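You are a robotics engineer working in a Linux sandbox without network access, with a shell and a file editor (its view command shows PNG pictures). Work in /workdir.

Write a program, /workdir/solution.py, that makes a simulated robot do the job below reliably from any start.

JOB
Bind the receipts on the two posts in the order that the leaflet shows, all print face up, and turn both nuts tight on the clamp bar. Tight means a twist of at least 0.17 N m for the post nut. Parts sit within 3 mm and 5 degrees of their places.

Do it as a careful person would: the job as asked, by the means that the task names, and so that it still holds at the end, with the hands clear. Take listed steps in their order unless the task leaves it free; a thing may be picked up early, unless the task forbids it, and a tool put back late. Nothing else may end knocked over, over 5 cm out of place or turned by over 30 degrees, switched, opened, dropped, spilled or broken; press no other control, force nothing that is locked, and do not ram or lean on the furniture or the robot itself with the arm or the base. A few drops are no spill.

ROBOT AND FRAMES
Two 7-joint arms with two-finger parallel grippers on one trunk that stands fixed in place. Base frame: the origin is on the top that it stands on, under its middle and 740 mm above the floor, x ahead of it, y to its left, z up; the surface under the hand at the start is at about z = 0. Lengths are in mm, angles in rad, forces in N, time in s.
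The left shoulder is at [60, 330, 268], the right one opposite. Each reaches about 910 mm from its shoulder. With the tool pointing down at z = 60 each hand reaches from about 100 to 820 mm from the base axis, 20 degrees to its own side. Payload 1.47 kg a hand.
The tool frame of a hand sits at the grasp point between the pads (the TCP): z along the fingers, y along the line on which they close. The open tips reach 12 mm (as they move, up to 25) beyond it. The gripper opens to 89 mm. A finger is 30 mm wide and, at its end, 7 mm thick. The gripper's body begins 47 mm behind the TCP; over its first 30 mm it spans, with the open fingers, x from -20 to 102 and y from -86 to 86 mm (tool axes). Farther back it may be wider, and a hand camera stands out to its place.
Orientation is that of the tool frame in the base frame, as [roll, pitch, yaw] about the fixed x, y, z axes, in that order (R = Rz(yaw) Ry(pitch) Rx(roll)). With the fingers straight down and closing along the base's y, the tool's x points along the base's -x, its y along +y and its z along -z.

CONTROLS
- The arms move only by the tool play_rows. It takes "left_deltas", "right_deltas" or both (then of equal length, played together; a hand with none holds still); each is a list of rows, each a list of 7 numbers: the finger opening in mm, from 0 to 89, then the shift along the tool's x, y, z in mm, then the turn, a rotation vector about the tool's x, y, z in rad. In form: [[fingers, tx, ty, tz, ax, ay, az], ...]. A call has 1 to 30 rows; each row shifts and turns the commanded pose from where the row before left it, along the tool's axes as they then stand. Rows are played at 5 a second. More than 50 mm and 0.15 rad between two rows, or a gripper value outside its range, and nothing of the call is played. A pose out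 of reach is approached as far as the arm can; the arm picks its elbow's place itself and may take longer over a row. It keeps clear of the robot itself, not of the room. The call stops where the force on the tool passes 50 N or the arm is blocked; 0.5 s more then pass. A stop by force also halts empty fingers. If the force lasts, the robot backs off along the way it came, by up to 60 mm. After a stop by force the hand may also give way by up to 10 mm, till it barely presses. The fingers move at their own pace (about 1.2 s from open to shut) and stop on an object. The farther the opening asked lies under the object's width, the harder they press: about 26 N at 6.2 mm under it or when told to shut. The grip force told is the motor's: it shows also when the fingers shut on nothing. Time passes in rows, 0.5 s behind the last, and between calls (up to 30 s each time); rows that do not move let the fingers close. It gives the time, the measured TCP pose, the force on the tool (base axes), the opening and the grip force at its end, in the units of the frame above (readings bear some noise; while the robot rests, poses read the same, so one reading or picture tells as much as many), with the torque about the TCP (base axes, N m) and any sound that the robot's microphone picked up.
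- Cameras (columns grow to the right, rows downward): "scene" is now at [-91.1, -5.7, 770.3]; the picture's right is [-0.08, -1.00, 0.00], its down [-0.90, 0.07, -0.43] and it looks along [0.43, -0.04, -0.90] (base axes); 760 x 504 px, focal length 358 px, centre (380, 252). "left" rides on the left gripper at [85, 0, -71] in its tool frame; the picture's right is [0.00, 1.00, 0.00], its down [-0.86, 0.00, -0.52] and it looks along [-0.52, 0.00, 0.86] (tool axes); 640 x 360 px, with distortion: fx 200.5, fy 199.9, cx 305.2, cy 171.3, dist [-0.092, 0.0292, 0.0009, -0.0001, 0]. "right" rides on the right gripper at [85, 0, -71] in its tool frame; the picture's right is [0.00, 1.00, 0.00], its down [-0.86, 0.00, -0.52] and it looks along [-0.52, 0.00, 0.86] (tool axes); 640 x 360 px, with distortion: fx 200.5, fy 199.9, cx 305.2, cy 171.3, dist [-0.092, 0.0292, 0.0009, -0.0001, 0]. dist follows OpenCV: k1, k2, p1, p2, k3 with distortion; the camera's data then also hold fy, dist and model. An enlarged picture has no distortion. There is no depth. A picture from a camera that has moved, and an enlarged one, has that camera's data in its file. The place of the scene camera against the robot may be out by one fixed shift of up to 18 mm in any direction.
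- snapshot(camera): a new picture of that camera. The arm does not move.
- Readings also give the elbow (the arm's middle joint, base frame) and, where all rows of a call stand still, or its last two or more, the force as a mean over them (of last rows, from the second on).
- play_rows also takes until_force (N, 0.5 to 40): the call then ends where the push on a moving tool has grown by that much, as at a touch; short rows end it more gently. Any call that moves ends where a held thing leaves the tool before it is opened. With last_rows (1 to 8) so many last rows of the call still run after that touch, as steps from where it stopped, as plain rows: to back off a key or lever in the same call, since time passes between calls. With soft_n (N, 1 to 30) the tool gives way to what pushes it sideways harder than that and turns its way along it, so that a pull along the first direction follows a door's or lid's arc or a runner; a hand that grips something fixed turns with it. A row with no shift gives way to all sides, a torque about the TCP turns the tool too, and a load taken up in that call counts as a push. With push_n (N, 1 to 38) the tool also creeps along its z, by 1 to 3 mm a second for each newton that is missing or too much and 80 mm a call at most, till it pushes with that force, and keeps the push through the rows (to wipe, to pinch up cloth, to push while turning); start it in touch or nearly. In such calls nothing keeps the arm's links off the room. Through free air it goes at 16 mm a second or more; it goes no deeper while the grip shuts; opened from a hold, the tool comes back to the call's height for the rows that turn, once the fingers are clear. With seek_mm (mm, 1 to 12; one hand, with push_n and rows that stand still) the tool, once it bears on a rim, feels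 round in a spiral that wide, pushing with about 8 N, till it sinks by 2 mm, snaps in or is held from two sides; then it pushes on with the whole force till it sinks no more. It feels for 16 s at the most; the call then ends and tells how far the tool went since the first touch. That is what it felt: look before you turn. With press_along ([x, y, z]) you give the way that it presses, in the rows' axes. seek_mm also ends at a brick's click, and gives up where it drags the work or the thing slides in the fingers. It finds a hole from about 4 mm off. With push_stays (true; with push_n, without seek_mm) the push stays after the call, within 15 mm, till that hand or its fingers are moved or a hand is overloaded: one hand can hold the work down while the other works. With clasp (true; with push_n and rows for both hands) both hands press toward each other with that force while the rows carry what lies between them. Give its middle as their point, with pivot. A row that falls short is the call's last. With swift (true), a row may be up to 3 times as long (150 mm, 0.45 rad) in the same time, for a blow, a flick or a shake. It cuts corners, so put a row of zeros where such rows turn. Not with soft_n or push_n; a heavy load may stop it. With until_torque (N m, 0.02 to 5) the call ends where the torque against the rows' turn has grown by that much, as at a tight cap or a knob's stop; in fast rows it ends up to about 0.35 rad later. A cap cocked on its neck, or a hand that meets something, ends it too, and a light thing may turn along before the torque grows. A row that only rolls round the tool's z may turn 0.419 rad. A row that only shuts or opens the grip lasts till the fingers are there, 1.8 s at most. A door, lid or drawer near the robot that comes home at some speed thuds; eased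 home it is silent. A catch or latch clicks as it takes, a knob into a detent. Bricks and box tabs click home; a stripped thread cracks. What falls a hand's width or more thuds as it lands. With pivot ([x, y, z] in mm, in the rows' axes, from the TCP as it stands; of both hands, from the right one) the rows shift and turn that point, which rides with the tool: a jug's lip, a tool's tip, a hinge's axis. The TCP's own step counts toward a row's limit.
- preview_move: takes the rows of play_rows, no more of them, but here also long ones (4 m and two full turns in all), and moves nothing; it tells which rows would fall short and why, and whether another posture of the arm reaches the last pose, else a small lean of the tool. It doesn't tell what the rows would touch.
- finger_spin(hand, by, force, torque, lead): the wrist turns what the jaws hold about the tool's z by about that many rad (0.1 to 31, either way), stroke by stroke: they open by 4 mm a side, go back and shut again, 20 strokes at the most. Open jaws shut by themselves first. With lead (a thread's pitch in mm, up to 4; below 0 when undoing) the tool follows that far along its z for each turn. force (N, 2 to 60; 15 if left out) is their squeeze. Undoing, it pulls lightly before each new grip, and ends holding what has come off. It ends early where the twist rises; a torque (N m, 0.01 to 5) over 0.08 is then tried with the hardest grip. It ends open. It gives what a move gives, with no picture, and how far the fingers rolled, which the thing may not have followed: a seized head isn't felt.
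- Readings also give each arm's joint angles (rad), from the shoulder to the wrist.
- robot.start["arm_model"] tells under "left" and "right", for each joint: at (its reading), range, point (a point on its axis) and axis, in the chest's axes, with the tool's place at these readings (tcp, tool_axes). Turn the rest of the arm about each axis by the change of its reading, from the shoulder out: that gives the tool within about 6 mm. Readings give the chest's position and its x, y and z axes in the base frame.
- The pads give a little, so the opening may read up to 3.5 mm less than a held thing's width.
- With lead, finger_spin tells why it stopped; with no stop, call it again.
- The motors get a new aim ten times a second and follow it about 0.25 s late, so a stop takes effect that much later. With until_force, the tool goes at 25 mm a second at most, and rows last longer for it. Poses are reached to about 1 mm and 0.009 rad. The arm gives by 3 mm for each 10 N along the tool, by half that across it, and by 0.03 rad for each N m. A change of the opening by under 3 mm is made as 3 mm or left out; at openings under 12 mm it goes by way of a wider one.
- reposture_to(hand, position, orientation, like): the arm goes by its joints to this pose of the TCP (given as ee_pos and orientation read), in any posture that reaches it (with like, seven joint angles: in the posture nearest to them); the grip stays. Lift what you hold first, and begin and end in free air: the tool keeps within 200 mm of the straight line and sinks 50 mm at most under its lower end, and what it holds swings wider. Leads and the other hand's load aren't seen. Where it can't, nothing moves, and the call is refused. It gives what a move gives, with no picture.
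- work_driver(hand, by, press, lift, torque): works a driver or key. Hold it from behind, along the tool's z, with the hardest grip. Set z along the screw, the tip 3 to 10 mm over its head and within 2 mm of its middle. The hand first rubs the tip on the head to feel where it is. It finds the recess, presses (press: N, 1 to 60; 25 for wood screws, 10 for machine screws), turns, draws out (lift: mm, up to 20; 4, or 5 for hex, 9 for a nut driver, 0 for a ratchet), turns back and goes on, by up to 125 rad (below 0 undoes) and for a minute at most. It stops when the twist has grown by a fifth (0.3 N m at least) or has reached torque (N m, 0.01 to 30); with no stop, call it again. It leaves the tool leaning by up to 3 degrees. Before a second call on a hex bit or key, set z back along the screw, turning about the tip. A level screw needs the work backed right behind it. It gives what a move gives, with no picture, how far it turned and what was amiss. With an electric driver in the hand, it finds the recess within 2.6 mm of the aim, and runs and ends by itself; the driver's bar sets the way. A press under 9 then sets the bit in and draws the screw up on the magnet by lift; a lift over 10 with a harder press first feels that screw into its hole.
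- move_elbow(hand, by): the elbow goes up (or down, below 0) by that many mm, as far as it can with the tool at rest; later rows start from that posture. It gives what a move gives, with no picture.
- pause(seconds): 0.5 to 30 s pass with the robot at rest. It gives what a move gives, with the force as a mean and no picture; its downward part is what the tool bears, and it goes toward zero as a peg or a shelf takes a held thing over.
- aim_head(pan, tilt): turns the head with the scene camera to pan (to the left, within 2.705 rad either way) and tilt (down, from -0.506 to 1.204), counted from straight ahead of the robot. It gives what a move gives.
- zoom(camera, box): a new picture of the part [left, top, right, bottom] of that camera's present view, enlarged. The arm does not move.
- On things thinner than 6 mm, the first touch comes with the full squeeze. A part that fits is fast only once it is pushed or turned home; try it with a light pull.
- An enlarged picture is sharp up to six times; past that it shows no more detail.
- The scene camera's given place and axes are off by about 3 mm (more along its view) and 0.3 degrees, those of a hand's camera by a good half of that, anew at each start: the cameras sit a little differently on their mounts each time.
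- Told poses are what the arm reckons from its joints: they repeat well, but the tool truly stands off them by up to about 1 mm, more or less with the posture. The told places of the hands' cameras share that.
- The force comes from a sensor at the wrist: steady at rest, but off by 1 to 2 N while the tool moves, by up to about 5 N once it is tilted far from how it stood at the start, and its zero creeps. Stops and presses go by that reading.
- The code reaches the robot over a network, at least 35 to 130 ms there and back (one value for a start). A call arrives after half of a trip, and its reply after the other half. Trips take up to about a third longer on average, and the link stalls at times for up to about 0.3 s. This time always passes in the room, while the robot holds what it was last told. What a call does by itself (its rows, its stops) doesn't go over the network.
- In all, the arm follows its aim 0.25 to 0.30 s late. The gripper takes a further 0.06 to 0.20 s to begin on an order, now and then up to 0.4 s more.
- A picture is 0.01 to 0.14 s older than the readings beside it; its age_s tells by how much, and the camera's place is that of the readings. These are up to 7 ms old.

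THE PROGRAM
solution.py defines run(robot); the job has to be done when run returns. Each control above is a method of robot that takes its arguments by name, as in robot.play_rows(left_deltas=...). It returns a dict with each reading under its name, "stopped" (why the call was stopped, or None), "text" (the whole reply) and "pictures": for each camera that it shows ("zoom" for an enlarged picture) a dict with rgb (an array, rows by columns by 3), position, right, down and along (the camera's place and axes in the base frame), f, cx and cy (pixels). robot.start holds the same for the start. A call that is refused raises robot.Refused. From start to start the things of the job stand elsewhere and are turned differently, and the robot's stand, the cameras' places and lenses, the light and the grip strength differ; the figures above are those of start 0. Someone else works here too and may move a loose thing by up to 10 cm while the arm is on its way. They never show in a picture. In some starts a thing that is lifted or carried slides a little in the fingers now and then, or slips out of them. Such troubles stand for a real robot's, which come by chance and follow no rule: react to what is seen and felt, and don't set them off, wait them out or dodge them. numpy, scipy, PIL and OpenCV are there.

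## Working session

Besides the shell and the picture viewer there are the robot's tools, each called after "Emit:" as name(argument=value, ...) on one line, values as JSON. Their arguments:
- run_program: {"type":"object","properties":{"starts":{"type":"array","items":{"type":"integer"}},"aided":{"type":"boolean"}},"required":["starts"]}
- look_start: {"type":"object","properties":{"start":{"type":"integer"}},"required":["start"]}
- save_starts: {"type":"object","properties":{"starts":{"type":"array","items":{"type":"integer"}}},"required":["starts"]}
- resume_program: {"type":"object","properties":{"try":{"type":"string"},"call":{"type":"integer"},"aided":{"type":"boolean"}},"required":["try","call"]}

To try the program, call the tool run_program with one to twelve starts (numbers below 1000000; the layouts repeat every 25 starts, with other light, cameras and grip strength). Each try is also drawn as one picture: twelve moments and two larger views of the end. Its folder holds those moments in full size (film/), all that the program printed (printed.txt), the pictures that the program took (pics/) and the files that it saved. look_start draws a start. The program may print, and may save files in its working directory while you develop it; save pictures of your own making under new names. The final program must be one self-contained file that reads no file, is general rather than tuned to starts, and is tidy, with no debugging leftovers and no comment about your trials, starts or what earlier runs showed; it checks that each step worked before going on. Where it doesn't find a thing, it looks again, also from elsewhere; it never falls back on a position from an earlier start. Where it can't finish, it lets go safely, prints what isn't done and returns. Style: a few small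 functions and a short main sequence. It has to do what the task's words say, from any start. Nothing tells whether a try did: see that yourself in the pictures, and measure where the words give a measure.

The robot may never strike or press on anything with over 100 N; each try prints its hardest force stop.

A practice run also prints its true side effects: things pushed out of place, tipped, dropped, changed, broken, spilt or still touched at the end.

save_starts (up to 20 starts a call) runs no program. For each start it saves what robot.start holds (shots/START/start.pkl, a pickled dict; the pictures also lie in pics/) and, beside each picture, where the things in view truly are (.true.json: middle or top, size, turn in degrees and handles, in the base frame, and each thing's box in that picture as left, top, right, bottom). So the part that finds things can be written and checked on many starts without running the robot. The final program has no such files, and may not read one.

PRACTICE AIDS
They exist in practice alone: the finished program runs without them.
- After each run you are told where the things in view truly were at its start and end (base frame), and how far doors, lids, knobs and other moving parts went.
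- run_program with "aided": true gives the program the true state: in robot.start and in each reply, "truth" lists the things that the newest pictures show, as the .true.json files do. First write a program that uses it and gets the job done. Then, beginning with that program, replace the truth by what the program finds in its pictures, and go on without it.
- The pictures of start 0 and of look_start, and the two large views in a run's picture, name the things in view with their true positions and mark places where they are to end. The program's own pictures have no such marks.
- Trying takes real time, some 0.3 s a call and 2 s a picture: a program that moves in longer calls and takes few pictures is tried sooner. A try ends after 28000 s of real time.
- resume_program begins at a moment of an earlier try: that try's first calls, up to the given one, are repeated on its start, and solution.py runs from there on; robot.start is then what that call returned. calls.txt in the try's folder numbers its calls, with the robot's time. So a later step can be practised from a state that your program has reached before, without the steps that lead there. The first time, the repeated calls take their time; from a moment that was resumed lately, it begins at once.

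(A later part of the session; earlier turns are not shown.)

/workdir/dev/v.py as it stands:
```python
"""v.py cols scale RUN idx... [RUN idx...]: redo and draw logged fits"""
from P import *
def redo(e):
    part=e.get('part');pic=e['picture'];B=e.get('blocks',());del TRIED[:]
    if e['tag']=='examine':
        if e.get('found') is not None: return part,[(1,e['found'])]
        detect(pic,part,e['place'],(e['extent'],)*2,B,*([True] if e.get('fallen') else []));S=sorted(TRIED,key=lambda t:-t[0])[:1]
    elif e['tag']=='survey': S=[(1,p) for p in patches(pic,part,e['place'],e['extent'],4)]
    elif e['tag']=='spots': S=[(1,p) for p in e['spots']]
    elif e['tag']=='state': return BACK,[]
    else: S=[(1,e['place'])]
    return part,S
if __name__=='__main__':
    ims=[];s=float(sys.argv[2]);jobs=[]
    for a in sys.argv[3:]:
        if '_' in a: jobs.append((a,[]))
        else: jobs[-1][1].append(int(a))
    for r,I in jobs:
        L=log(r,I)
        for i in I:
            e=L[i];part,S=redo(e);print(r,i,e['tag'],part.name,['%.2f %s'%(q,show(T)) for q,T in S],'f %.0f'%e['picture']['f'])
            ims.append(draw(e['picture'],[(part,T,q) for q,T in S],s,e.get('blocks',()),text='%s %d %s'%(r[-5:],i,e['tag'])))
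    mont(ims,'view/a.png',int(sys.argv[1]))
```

```bash
cd /workdir; grep -n "Setback\|drag\|choose\|take " runs/063_start357/notes.txt | cut -c1-200 | tail -70; ls runs/063_start357 runs/063_start357/film
```

```text
97: 276 #235 choose right [3.14 0.   0.25] 0.95
99: 291 #242 take green divider [368.1 -116.0 31.5 y28.8 t21.3] short 0 [ 0.08 -0.12 -0.09] tips 2.10 width 54.80
125: 328 #281 choose left [0 0 0] 1.32
127: 345 #289 take pink wad [426.4 158.9 24.4 y-89.2 t0.1] short 0 [ 0.11  0.51 -0.38] tips 2.70 width 54.80
156: 405 #346 choose left [  0.   -25.     0.25] 4.44
159: 422 #360 choose left [0.   0.   0.45] 3.11
164: 433 #373 choose left [0.   0.   0.45] 3.09
166: 452 #380 take orange divider [168.7 -260.6 34.0 y-85.8 t25.8] short 0 [-0.25 -0.62 -0.22] tips 7.76 width 54.80
190: 489 #417 choose left [0 0 0] 0.66
192: 506 #425 take blue wad [256.0 200.8 25.2 y-78.8 t0.1] short 0 [ 0.18 -0.11 -0.51] tips 3.63 width 54.80
210: 538 #462 choose right [3.14 0.   0.  ] 0.89
212: 555 #470 take purple divider [339.8 -256.5 31.0 y94.0 t0.1] short 0 [ 0.18  0.17 -0.65] tips 9.53 width 54.80
220:Setback: the right hand was stopped on its way
235: 625 #534 choose right [ 1.57 14.    0.25] 1.58
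237: 636 #537 drag purple divider [155.5 29.6 3.6 y77.9 t0.1] [-95.34  30.18] short 1.01
238: 642 #539 dragged [51.2 88.0 32.6 y89.8 t14.2]
239:Setback: the purple divider had to be put right first
253: 692 #575 choose left [0.   0.   0.25] 8.46
256: 709 #598 choose left [ 3.14 14.    0.25] 1.30
257: 722 #601 drag purple divider [85.3 66.5 56.2 y-84.2 t24.5] [31.64 14.95] short -15.13
258: 726 #603 dragged [112.5 133.9 55.9 y-179.9 t14.4]
259:Setback: the purple divider had to be put right first
272: 773 #638 choose right [3.14 0.   0.25] 8.84
274:Setback: the right hand was stopped on its way
287: 825 #673 choose left [  3.14 -25.     0.  ] 3.62
290: 844 #680 take purple divider [63.9 86.5 25.9 y-84.6 t1.5] short 0.29 [ 0.97  0.1  -1.25] tips 4.33 width 48.00
291: 852 #698 choose left [  3.14 -25.     0.  ] 5.12
293: 872 #705 take purple divider [65.7 86.0 26.0 y-84.7 t1.5] short 0 [ 1.15  0.32 -1.5 ] tips 4.97 width 47.60
294: 881 #723 choose left [  3.14 -25.     0.  ] 6.62
297: 902 #730 take purple divider [62.7 86.0 25.7 y-83.5 t1.5] short 0.45 [ 0.5   0.05 -1.4 ] tips 4.40 width 48.00
298: 910 #754 choose left [ 0.   25.    0.25] 6.50
300:Setback: the left hand was stopped on its way
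312: 960 #798 choose right [ 0.   25.    0.25] 6.54
315: 977 #805 take purple divider [66.5 81.5 29.6 y96.0 t14.4] short -1.74 [ 1.05 -0.5   0.78] tips 4.03 width 54.80
317:Setback: the purple divider slipped out
330:1019 #836 choose right [3.14 0.   0.25] 1.36
332:1036 #843 take purple divider [68.8 67.1 29.2 y-80.8 t14.3] short 0 [ 0.27 -0.23  0.46] tips 3.73 width 54.50
334:Setback: the right hand was stopped on its way
346:1084 #886 choose right [0 0 0] 4.52
350:1101 #893 take purple divider [70.9 72.4 26.3 y97.5 t0.1] short -0.77 [ 0.71  0.32 -1.38] tips 5.22 width 47.20
351:1110 #912 choose left [3.14 0.   0.  ] 5.66
356:1126 #919 take purple divider [80.5 73.1 25.8 y-82.4 t0.1] short -0.99 [ 0.04 -0.22 -1.26] tips 5.03 width 48.40
357:1135 #926 choose right [ 0.   25.    0.25] 2.08
360:1151 #933 take purple divider [87.2 95.9 29.4 y96.0 t14.4] short -0.80 [ 0.25 -0.11  0.22] tips 4.18 width 54.80
369:Setback: the purple divider is not in the hand as it should be
397:1292 #991 choose right [ 1.05 14.    0.25] 1.55
399:1302 #994 drag purple divider [309.7 -32.9 9.3 y79.3 t12.1] [ 95.32 -30.22] short -0.20
400:1308 #996 dragged [409.2 -72.4 39.9 y59.8 t14.3]
401:Setback: the purple divider had to be put right first
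414:1344 #1021 choose right [0.   0.   0.25] 1.16
416:1358 #1028 take purple divider [393.0 -66.3 31.2 y81.2 t16.1] short 0 [-0.02  0.25 -0.06] tips 4.03 width 54.80
439:1386 #1065 choose left [0.   0.   0.25] 0.88
442:1404 #1073 take cover [76.3 118.2 24.5 y82.7 t14.3] short 0 [ 1.29  0.45 -1.52] tips 1.49 width 56.80
470:1452 #1113 choose right [0 0 0] 1.16
472:1468 #1120 take clamp bar [396.4 -77.3 27.6 y89.0 t0.0] short 0 [0.13 0.28 0.22] tips 2.31 width 18.00
495:Setback: no hand reaches the nut
511:1577 #1453 choose right [0.79 0.   0.  ] 0.76
513:1593 #1460 take nut [-23.6 -97.0 30.2 y44.9 t0.0] short 0 [-0.08  0.2  -0.16] tips 5.19 width 24.00
577:Setback: the nut is not to be seen
637:Setback: the nut is not to be seen
700:Setback: the nut is not to be seen
752:Setback: the nut is not to be seen
815:Setback: the nut is not to be seen
879:Setback: the nut is not to be seen
933:Setback: the nut is not to be seen
988:Setback: the nut is not to be seen
1053:Setback: the nut is not to be seen
1104:Setback: the nut is not to be seen
1167:Setback: the nut is not to be seen
1232:Setback: the nut is not to be seen
runs/063_start357:
calls.txt
film
film.png
log.pkl
notes.txt
pics
printed.txt
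solution.py

runs/063_start357/film:
00_0s.png
01_70s.png
02_206s.png
03_414s.png
04_727s.png
05_1019s.png
06_1558s.png
07_2138s.png
08_2638s.png
09_3086s.png
10_3805s.png
11_4372s.png
```

```bash
cd /workdir; grep -n "" runs/063_start360/notes.txt | sed -n 205,275p | cut -c1-230
```

```text
205: 571 #430 examine purple divider face down 0.50 None ['0.95 [254.1 -63.0 77.9 y67.4 t33.7]'] 128
206: 581 #433 survey purple divider 129
207: 581 #434 examine purple divider flat 0.83 [255.9 -51.9 71.1 y67.4 t34.2] [] 130
208: 581 #435 examine purple divider flat 0.80 [256.0 -51.9 70.9 y67.5 t34.2] [] 131
209: 581 #436 examine purple divider face down 0.90 [269.6 -32.7 26.3 y68.6 t65.3] [] 132
210: 581 #437 examine purple divider face down 0.76 [268.1 -55.0 10.6 y-116.1 t65.3] [] 133
211: 620 #440 examine purple divider face down 0.86 [262.9 -60.6 47.6 y60.2 t56.6] [] 134
212: 634 #443 spots [348.0 136.0 1.5 y112.5 t0.0] [306.0 193.0 1.5 y135.0 t0.0] [417.0 148.0 1.5 y67.5 t0.0] [375.0 205.0 1.5 y112.5 t0.0] [279.0 259.0 1.5 y22.5 t0.0]
213: 634 #445 choose right [  0.   -45.     0.85] 2.97
214: 638 #447 examine purple divider face down 0.50 None ['0.88 [253.4 -61.9 78.0 y67.5 t34.1]'] 136
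215: 651 #453 examine purple divider face down 0.84 [266.7 -62.0 42.9 y-120.7 t56.3] [] 137
216: 666 #456 spots [348.0 136.0 1.5 y112.5 t0.0] [306.0 193.0 1.5 y135.0 t0.0] [417.0 148.0 1.5 y67.5 t0.0] [375.0 205.0 1.5 y112.5 t0.0] [279.0 259.0 1.5 y22.5 t0.0]
217: 666 #457 spots [348.0 136.0 1.5 y112.5 t0.0] [306.0 193.0 1.5 y135.0 t0.0] [417.0 148.0 1.5 y67.5 t0.0] [375.0 205.0 1.5 y112.5 t0.0] [279.0 259.0 1.5 y22.5 t0.0]
218:Setback: no hand reaches the fingertip
219: 666 #458 survey blue wad 140
220: 666 #459 examine blue wad flat 0.77 [254.1 -49.1 53.8 y65.2 t1.6] [] 141
221: 672 #462 examine blue wad flat 0.61 [245.8 -58.1 62.1 y-115.1 t0.0] [] 142
222: 672 #463 posts [1.   0.71] 0.71 [254.0 -55.2 10.2 y66.0 t0.0] 143
223: 675 #466 examine purple divider flat 0.69 [249.6 -59.5 67.0 y63.0 t7.2] [] 144
224: 675 #467 posts [1.   0.46] 0.50 [254.0 -55.2 10.2 y66.0 t0.0] 145
225: 675 #468 lies at purple divider [0.48] [0.3 -0.4 -0.4 y-0.4 t0.0] 146
226: 675 #469 examine purple divider flat 0.70 [249.9 -59.8 66.3 y-116.9 t6.8] [] 147
227: 675 #469 on posts purple divider [0.2 1.8 2.2 y-3.0 t6.9]
228: 682 #472 survey cover 148
229: 682 #473 examine cover flat 1.00 [207.0 78.8 -4.8 y44.4 t0.0] [] 149
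230: 682 #475 choose left [3.14 0.   0.25] 0.89
231: 689 #477 examine cover flat 0.94 [204.6 67.2 3.7 y44.6 t0.0] [] 150
232: 699 #482 take cover [208.4 70.9 25.4 y-135.4 t14.3] short 0 [-0.06 -0.87 -0.88] tips 1.38 width 56.80
233: 704 #488 in hand [0.98 1.   1.  ] [-0.1 -0.9 -0.7 y-0.6 t1.0] 151
234: 704 #489 examine purple divider flat 0.72 [247.9 -56.9 66.2 y63.4 t6.8] [] 152
235: 704 #490 posts [1.   0.83] 0.83 [254.2 -55.1 9.3 y66.0 t0.0] 153
236: 704 #491 pinpoint binder back [ 0.11 -1.99  0.  ] 0.34 154
237: 707 #493 in hand [1.   0.63 0.98] [0.1 0.1 0.1 y0.1 t0.2] 155
238: 707 #494 pinpoint cover [0.04 0.11 0.  ] 0.68 156
239: 707 #495 pinpoint cover [0.67 0.04 0.  ] 0.61 157
240: 707 #495 pinpointed cover 0.9922 [-0.1 -0.1 0.9 y-0.0 t0.0]
241: 713 #500 sink [0.68 0.31 0.86 0.66 0.51]
242: 713 #500 engage: left -0.17
243: 713 #501 in hand [0.88 0.6  1.  ] [0.0 0.1 -1.0 y-0.0 t1.2] 158
244: 717 #505 sink [0.29 0.41 0.52 0.8 ]
245: 717 #505 lower: left 0.13
246: 722 #510 examine cover flat 0.99 [252.3 -60.5 66.0 y65.8 t0.1] [] 159
247: 722 #511 posts [1.   0.83] 0.83 [254.1 -55.0 9.6 y65.9 t0.1] 160
248: 722 #512 lies at cover [0.97] [0.2 -0.5 -0.4 y-0.2 t0.1] 161
249: 728 #515 survey clamp bar 162
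250: 728 #516 examine clamp bar flat 1.00 [426.1 -33.3 0.2 y86.9 t0.0] [] 163
251: 728 #518 choose right [0 0 0] 1.28
252: 734 #520 examine clamp bar flat 1.00 [422.6 -44.0 9.2 y87.3 t0.0] [] 164
253: 745 #525 take clamp bar [422.6 -44.0 27.3 y87.3 t0.0] short 0 [-0.02 -0.06  0.14] tips 2.05 width 18.00
254: 750 #531 in hand [0.94 1.  ] [-0.2 0.2 -0.1 y-0.1 t1.9] 165
255: 750 #532 examine cover flat 0.94 [251.0 -60.6 65.8 y66.0 t0.1] [] 166
256: 750 #533 posts [0.56 0.96] 0.56 [252.6 -55.5 9.1 y66.0 t0.0] 167
257: 750 #534 pinpoint binder back [-0.24 -0.03  0.  ] 0.73 168
258: 750 #535 pinpoint binder back [0.04 0.18 0.  ] 0.74 169
259: 750 #535 pinpointed binder back 0.9965 [0.1 -0.3 0.5 y0.1 t0.0]
260: 753 #537 in hand [0.94 1.  ] [0.3 0.2 0.3 y-0.2 t0.3] 170
261: 753 #538 pinpoint clamp bar [-0.03 -0.17  0.  ] 0.88 171
262: 753 #539 pinpoint clamp bar [ 0.25 -0.03  0.  ] 0.80 172
263: 753 #539 pinpointed clamp bar 0.9965 [0.4 -0.1 0.3 y0.1 t0.0]
264: 762 #547   ! right [235.8 -54.8 96.8 y66.2 t2.1] w 18.00 F [-0.2, 0.3, -0.2] stopped in row 2 (right hand): the force on the tool changed by as much as was asked; the  []
265: 762 #547 sink [0.31 0.19 0.66 0.34 0.64 1.05 0.43 0.19]
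266: 762 #547 lower: left 4.48
267: 763 #548 pushed: left 0.48
268: 768 #553 examine cover flat 0.95 [251.8 -60.1 66.3 y-114.2 t0.0] [] 173
269: 768 #554 posts [1. 1.] 1.00 [253.7 -55.4 10.0 y65.9 t0.0] 174
270: 768 #555 lies at clamp bar [0.58] [-0.6 1.7 0.1 y0.0 t0.0] 175
271: 768 #556 examine clamp bar flat 1.00 [232.0 -52.9 82.6 y66.0 t0.0] [] 176
272: 768 #556 on posts clamp bar [-0.6 5.3 6.6 y0.1 t0.0]
273:Setback: the clamp bar does not lie in its seat
274: 775 #560 survey cover 177
275: 775 #561 examine cover flat 0.89 [254.1 -49.0 58.9 y65.8 t2.3] [] 178
```

```bash
cd /workdir; grep -n "" runs/063_start357/notes.txt | sed -n 486,580p | cut -c1-200
```

```text
486:1490 #1149 posts [0.84 0.78] 0.78 [234.9 -19.4 8.1 y72.8 t0.0] 308
487:1490 #1150 lies at clamp bar [1.] [-0.6 0.3 1.0 y-0.1 t0.0] 309
488:1496 #1153 survey nut 310
489:1496 #1154 examine nut flat 0.50 None ['0.54 [411.3 -129.1 25.0 y6.9 t0.0]'] 311
490:1496 #1155 examine nut flat 0.94 [-29.2 -87.8 16.0 y0.5 t0.0] [] 312
491:1496 #1156 examine nut flat 0.50 None ['0.36 [366.4 473.1 24.9 y-43.5 t0.0]'] 313
492:1496 #1157 examine nut flat 0.50 None ['0.18 [306.2 -598.0 24.7 y-156.6 t0.0]'] 314
493:1496 #1158 examine nut flat 0.50 None ['0.26 [232.9 467.5 25.0 y94.3 t0.0]'] 315
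494:1496 #1205 spots [366.0 94.0 16.0 y0.0 t0.0] [306.0 136.0 16.0 y0.0 t0.0] [237.0 154.0 16.0 y0.0 t0.0] [138.0 112.0 16.0 y0.0 t0.0] [372.0 166.0 16.0 y0.0 t0.0]
495:Setback: no hand reaches the nut
496:1496 #1410 survey cover 317
497:1496 #1411 examine cover flat 0.99 [226.0 -17.2 53.5 y-106.8 t0.0] [] 318
498:1538 #1414 examine cover flat 0.98 [233.0 -27.3 65.9 y-107.0 t0.0] [] 319
499:1538 #1415 posts [1.   0.87] 0.87 [233.7 -21.5 9.1 y73.1 t0.0] 320
500:1540 #1418 examine cover flat 0.96 [232.8 -27.0 66.4 y-107.0 t0.0] [] 321
501:1540 #1419 posts [1.   0.67] 0.67 [234.4 -21.6 8.2 y73.1 t0.0] 322
502:1540 #1420 lies at nut [0.16 0.27] [-0.1 0.8 0.0 y0.0 t0.0] 323
503:1540 #1421 examine nut flat 0.50 None ['0.16 [204.4 -63.3 93.9 y73.0 t0.0]'] 324
504:1546 #1424 survey nut 325
505:1546 #1425 examine nut flat 0.50 None ['0.59 [423.4 -133.6 5.3 y96.5 t0.0]'] 326
506:1546 #1426 examine nut flat 0.91 [-28.5 -88.6 7.8 y0.4 t0.0] [] 327
507:1546 #1427 examine nut flat 0.50 None ['0.36 [358.5 464.4 37.9 y-43.7 t0.0]'] 328
508:1546 #1428 examine nut flat 0.50 None ['0.21 [298.1 -660.4 39.4 y-166.2 t0.0]'] 329
509:1546 #1429 examine nut flat 0.50 None ['0.33 [237.0 465.0 19.6 y-17.8 t0.0]'] 330
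510:1577 #1439 examine nut flat 0.84 [-23.7 -96.6 16.0 y0.4 t0.0] [] 331
511:1577 #1453 choose right [0.79 0.   0.  ] 0.76
512:1582 #1455 examine nut flat 0.96 [-23.6 -97.0 16.0 y-0.1 t0.0] [] 332
513:1593 #1460 take nut [-23.6 -97.0 30.2 y44.9 t0.0] short 0 [-0.08  0.2  -0.16] tips 5.19 width 24.00
514:1600 #1470 in hand [0.93 1.  ] [1.1 1.1 1.6 y-0.0 t0.3] 333
515:1600 #1471 examine cover flat 1.00 [232.6 -25.8 65.5 y72.9 t0.0] [] 334
516:1600 #1472 posts [0.73 0.83] 0.73 [234.7 -19.7 8.9 y72.7 t0.0] 335
517:1600 #1473 pinpoint binder back [-0.66  1.3   0.  ] 0.83 336
518:1600 #1474 pinpoint binder back [-4.23  1.79  0.  ] 0.36 337
519:1603 #1476 in hand [0.91 0.92] [0.1 0.2 0.4 y0.0 t0.2] 338
520:1603 #1476 pinpoint hidden
521:1608 #1481   ! right [205.7 -61.0 110.3 y72.8 t0.2] w 23.20 F [-0.5, 1.5, 0.8] stopped in row 2 (right hand): the force on the tool changed by as much as was asked; the  []
522:1608 #1481 sink [0.13 0.22 0.19 0.46 0.38]
523:1608 #1481 lower: left 1.04
524:1611 #1482   run [208.2 -58.3 109.7 y-118.0 t0.4] w 23.20 wrist 2.34
525:1624 #1487   run [205.2 -61.7 102.4 y-106.9 t0.7] w 23.20 wrist 2.21
526:1637 #1492   run [205.6 -61.0 104.5 y-103.0 t0.1] w 23.20 wrist 2.22
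527:1649 #1497   run [205.6 -61.3 105.0 y-100.7 t0.2] w 23.20 wrist 2.22
528:1662 #1502   run [205.8 -60.9 104.0 y-98.9 t0.1] w 23.20 wrist 2.24
529:1674 #1507   run [205.6 -61.1 105.5 y-97.1 t0.1] w 23.20 wrist 2.26
530:1686 #1512   run [205.4 -61.5 104.5 y-95.6 t0.2] w 23.20 wrist 2.28
531:1699 #1517   run [205.4 -61.8 106.3 y-94.3 t0.3] w 23.20 wrist 2.27
532:1708 #1522   ! right [205.5 -61.3 105.4 y146.2 t0.1] w 23.20 F [0.2, 2.1, 0.0] stopped in row 3 (right hand): the torque grew by the amount asked; the commanded pose is  []
533:1708 #1522   run [205.5 -61.3 105.4 y146.2 t0.1] w 23.20 wrist -1.53
534:1714 #1527 examine cover flat 0.95 [232.0 -27.3 66.8 y73.5 t0.0] [] 339
535:1714 #1528 posts [0.84 0.94] 0.84 [233.1 -21.6 9.4 y73.3 t0.0] 340
536:1714 #1529 lies at nut [0.72 1.  ] [-0.8 0.1 0.1 y-0.1 t0.0] 341
537:1720 #1532 survey nut 342
538:1720 #1533 examine nut flat 0.50 None ['0.51 [411.7 -130.5 22.8 y92.3 t0.0]'] 343
539:1720 #1534 examine nut flat 0.50 None ['0.49 [225.7 -54.1 25.0 y-90.0 t0.0]'] 344
540:1720 #1535 examine nut flat 0.50 None ['0.37 [366.9 473.5 24.1 y-44.1 t0.0]'] 345
541:1720 #1536 examine nut flat 0.50 None ['0.18 [306.3 -673.2 24.9 y-156.7 t0.0]'] 346
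542:1720 #1537 examine nut flat 0.50 None ['0.26 [233.8 462.1 26.9 y-15.0 t0.0]'] 347
543:1720 #1538 survey nut 348
544:1720 #1539 examine nut flat 0.50 None ['0.52 [411.4 -129.1 25.0 y6.7 t0.0]'] 349
545:1720 #1540 examine nut flat 0.50 None ['0.47 [225.8 -60.3 25.0 y87.2 t0.0]'] 350
546:1720 #1541 examine nut flat 0.50 None ['0.35 [366.4 473.0 25.0 y-43.4 t0.0]'] 351
547:1720 #1542 examine nut flat 0.50 None ['0.19 [306.3 -673.1 25.0 y-156.9 t0.0]'] 352
548:1720 #1543 examine nut flat 0.50 None ['0.27 [232.9 467.5 25.0 y94.2 t0.0]'] 353
549:1739 #1545 survey nut 354
550:1739 #1546 examine nut flat 0.50 None ['0.34 [430.0 -136.6 21.3 y-11.6 t0.0]'] 355
551:1739 #1547 examine nut flat 0.50 None ['0.00 [-86.0 -830.0 16.0 y0.0 t0.0]'] 356
552:1739 #1548 examine nut flat 0.50 None ['0.50 [515.3 -159.6 21.4 y-178.4 t0.0]'] 357
553:1739 #1549 examine nut flat 0.50 None ['0.00 [-88.0 -76.0 16.0 y0.0 t0.0]'] 358
554:1739 #1550 examine nut flat 0.50 None ['0.00 [4.0 -76.0 16.0 y0.0 t0.0]'] 359
555:1745 #1552 survey nut 360
556:1745 #1553 examine nut flat 0.50 None ['0.51 [428.3 -141.7 25.0 y100.3 t0.0]'] 361
557:1745 #1554 examine nut flat 0.50 None ['0.36 [135.7 -42.4 25.2 y-122.0 t0.0]'] 362
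558:1745 #1555 examine nut flat 0.50 None ['0.00 [-86.0 -508.0 16.0 y0.0 t0.0]'] 363
559:1745 #1556 examine nut flat 0.50 None ['0.48 [514.2 -196.6 25.0 y179.1 t0.0]'] 364
560:1745 #1557 examine nut flat 0.50 None ['0.00 [-26.0 244.0 16.0 y0.0 t0.0]'] 365
561:1745 #1558 examine nut flat 0.50 None ['0.38 [-62.2 -18.7 25.0 y67.3 t0.0]'] 366
562:1745 #1559 examine nut flat 0.50 None ['0.00 [-86.0 248.0 16.0 y0.0 t0.0]'] 367
563:1760 #1563 survey nut 368
564:1760 #1564 examine nut flat 0.50 None ['0.38 [426.0 -146.3 22.9 y8.8 t0.0]'] 369
565:1760 #1565 examine nut flat 0.50 None ['0.30 [146.1 -117.0 16.0 y0.0 t0.0]'] 370
566:1760 #1566 examine nut flat 0.50 None ['0.00 [-90.0 -218.0 16.0 y0.0 t0.0]'] 371
567:1760 #1567 examine nut flat 0.50 None ['0.00 [88.0 -86.0 16.0 y0.0 t0.0]'] 372
568:1760 #1568 examine nut flat 0.50 None ['0.00 [92.0 414.0 16.0 y0.0 t0.0]'] 373
569:1760 #1569 examine nut flat 0.50 None ['0.43 [356.6 450.1 25.0 y177.8 t0.0]'] 374
570:1768 #1571 survey nut 375
571:1768 #1572 examine nut flat 0.50 None ['0.00 [-16.0 692.0 16.0 y0.0 t0.0]'] 376
572:1768 #1573 examine nut flat 0.50 None ['0.00 [104.0 112.0 16.0 y0.0 t0.0]'] 377
573:1768 #1574 examine nut flat 0.50 None ['0.32 [174.8 600.8 25.0 y-104.5 t0.0]'] 378
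574:1768 #1575 examine nut flat 0.50 None ['0.48 [168.1 691.5 25.0 y43.4 t0.0]'] 379
575:1768 #1576 examine nut flat 0.50 None ['0.00 [-86.0 20.0 16.0 y0.0 t0.0]'] 380
576:1768 #1577 examine nut flat 0.50 None ['0.52 [301.8 597.3 25.0 y33.6 t0.0]'] 381
577:Setback: the nut is not to be seen
578:1778 #1581 survey cover 382
579:1778 #1582 examine cover flat 0.99 [226.1 -19.3 51.3 y73.8 t0.1] [] 383
580:1784 #1585 examine cover flat 1.00 [232.5 -29.6 65.7 y-106.4 t0.0] [] 384
```

```bash
cd /workdir; python dev/v.py 3 0.8 063_start357 311 355 361 369 063_start360 128 130 134 144 147; grep -n "" runs/063_start360/notes.txt | sed -n 165,205p | cut -c1-230
```

```text
063_start357 311 examine nut ['0.41 [416.3 -128.3 16.0 y0.2 t0.0]'] f 3960
063_start357 355 examine nut ['0.18 [431.4 -129.4 16.1 y-0.0 t0.0]'] f 936
063_start357 361 examine nut ['0.23 [427.8 -140.3 16.0 y-0.0 t0.0]'] f 923
063_start357 369 examine nut ['0.06 [427.6 -144.7 16.0 y0.2 t0.0]'] f 902
063_start360 128 examine purple divider ['0.95 [254.1 -63.0 77.9 y67.4 t33.7]'] f 516
063_start360 130 examine purple divider ['1.00 [255.9 -51.9 71.1 y67.4 t34.2]'] f 2145
063_start360 134 examine purple divider ['1.00 [262.9 -60.6 47.6 y60.2 t56.6]'] f 241
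063_start360 144 examine purple divider ['1.00 [249.6 -59.5 67.0 y63.0 t7.2]'] f 291
063_start360 147 examine purple divider ['1.00 [249.9 -59.8 66.3 y-116.9 t6.8]'] f 291
165: 460 #357 pinpoint blue wad [ 0.25 -0.03  0.  ] 0.84 103
166: 460 #357 pinpointed blue wad 0.9983 [0.3 -0.0 0.1 y-0.1 t0.0]
167: 470 #366   ! left [251.6 -61.1 94.2 y66.2 t0.8] w 54.70 F [-0.4, -0.2, 1.4] stopped in row 2 (left hand): the force on the tool changed by as much as was asked; the c []
168: 470 #366 sink [0.5  0.24 0.93 0.4  0.33 0.44 0.27 0.22 0.69]
169: 470 #366 lower: left 19.31
170: 471 #367   ! left [251.8 -60.9 93.8 y66.2 t0.8] w 54.70 F [0.6, -0.6, -0.1] stopped in row 2 (left hand): the force on the tool changed by as much as was asked; the c []
171: 471 #367 pushed: left 18.91
172: 475 #368   ! left [251.6 -60.0 74.1 y65.7 t0.5] w 54.70 F [-0.1, -0.5, 1.4] stopped in row 3 (left hand): it sank and bears again, or is held from two sides; the comm ['the left tool went since the first touch: [-0.4, 1.1, -1
173: 475 #368 sought: left -0.79
174: 479 #373 examine blue wad flat 0.92 [252.1 -60.2 61.9 y65.4 t0.9] [] 104
175: 479 #374 posts [0.84 0.85] 0.84 [255.0 -54.3 7.9 y65.9 t0.0] 105
176: 479 #375 lies at blue wad [0.86] [-0.6 0.1 0.4 y-0.3 t0.0] 106
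177: 486 #378 survey purple divider 107
178: 486 #379 examine purple divider flat 0.88 [395.7 -251.8 0.9 y-91.4 t0.2] [] 108
179: 486 #381 choose right [3.14 0.   0.  ] 1.03
180: 491 #383 examine purple divider flat 1.00 [390.3 -260.8 14.2 y-91.0 t0.1] [] 109
181: 502 #388 take purple divider [390.3 -260.8 30.2 y89.0 t0.1] short 0 [-0.03 -0.33  0.03] tips 8.19 width 54.70
182: 512 #394 in hand [1. 1.] [0.3 -0.3 -0.5 y0.2 t0.5] 110
183: 512 #395 examine blue wad flat 0.99 [250.0 -60.1 61.5 y65.6 t0.1] [] 111
184: 512 #396 posts [0.81 0.96] 0.81 [252.4 -55.0 9.2 y66.0 t0.0] 112
185: 512 #397 pinpoint binder back [0.18 0.11 0.  ] 0.72 113
186: 512 #398 pinpoint binder back [ 0.67 -0.03  0.  ] 0.74 114
187: 512 #398 pinpointed binder back 0.9939 [0.1 -0.7 0.8 y-0.1 t0.0]
188: 514 #399   ! right [249.0 -61.3 119.3 y-113.7 t0.7] w 46.10 F [-0.4, 0.3, -0.9] stopped in row 5 (right hand): the held thing left the tool; the commanded pose is now the []
189: 514 #400 in hand [0.21 0.36] [-1.6 1.7 -2.4 y-3.9 t6.7] 115
190:Setback: the purple divider is not in the hand as it should be
191: 523 #405 survey blue wad 116
192: 523 #406 examine blue wad flat 0.77 [252.2 -49.4 57.5 y-114.7 t2.7] [] 117
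193: 528 #409 examine blue wad flat 0.83 [251.9 -60.6 61.4 y-114.3 t0.0] [] 118
194: 528 #410 posts [1.   0.85] 0.85 [254.0 -54.9 10.3 y65.9 t0.0] 119
195: 531 #413 examine purple divider flat 0.73 [254.4 -61.5 57.7 y-116.7 t5.0] [] 120
196: 531 #414 posts [1.   0.92] 0.92 [254.0 -55.4 10.1 y65.8 t0.0] 121
197: 531 #415 lies at purple divider [0.48] [0.6 -0.1 -0.5 y-0.2 t0.0] 122
198: 531 #416 examine purple divider flat 0.75 [254.6 -61.6 57.5 y-116.6 t4.9] [] 123
199: 531 #416 on posts purple divider [0.6 -3.2 -6.6 y-2.4 t4.9]
200: 537 #419 survey purple divider 124
201: 537 #420 examine purple divider flat 0.74 [255.9 -51.9 71.1 y67.5 t34.2] [] 125
202: 552 #423 examine purple divider face down 0.78 [258.3 -63.2 54.3 y-104.3 t56.0] [] 126
203: 566 #426 spots [348.0 136.0 1.5 y112.5 t0.0] [306.0 193.0 1.5 y135.0 t0.0] [417.0 148.0 1.5 y67.5 t0.0] [375.0 205.0 1.5 y112.5 t0.0] [279.0 259.0 1.5 y22.5 t0.0]
204: 566 #428 choose left [  0. -45.   1.] 1.36
205: 571 #430 examine purple divider face down 0.50 None ['0.95 [254.1 -63.0 77.9 y67.4 t33.7]'] 128
```

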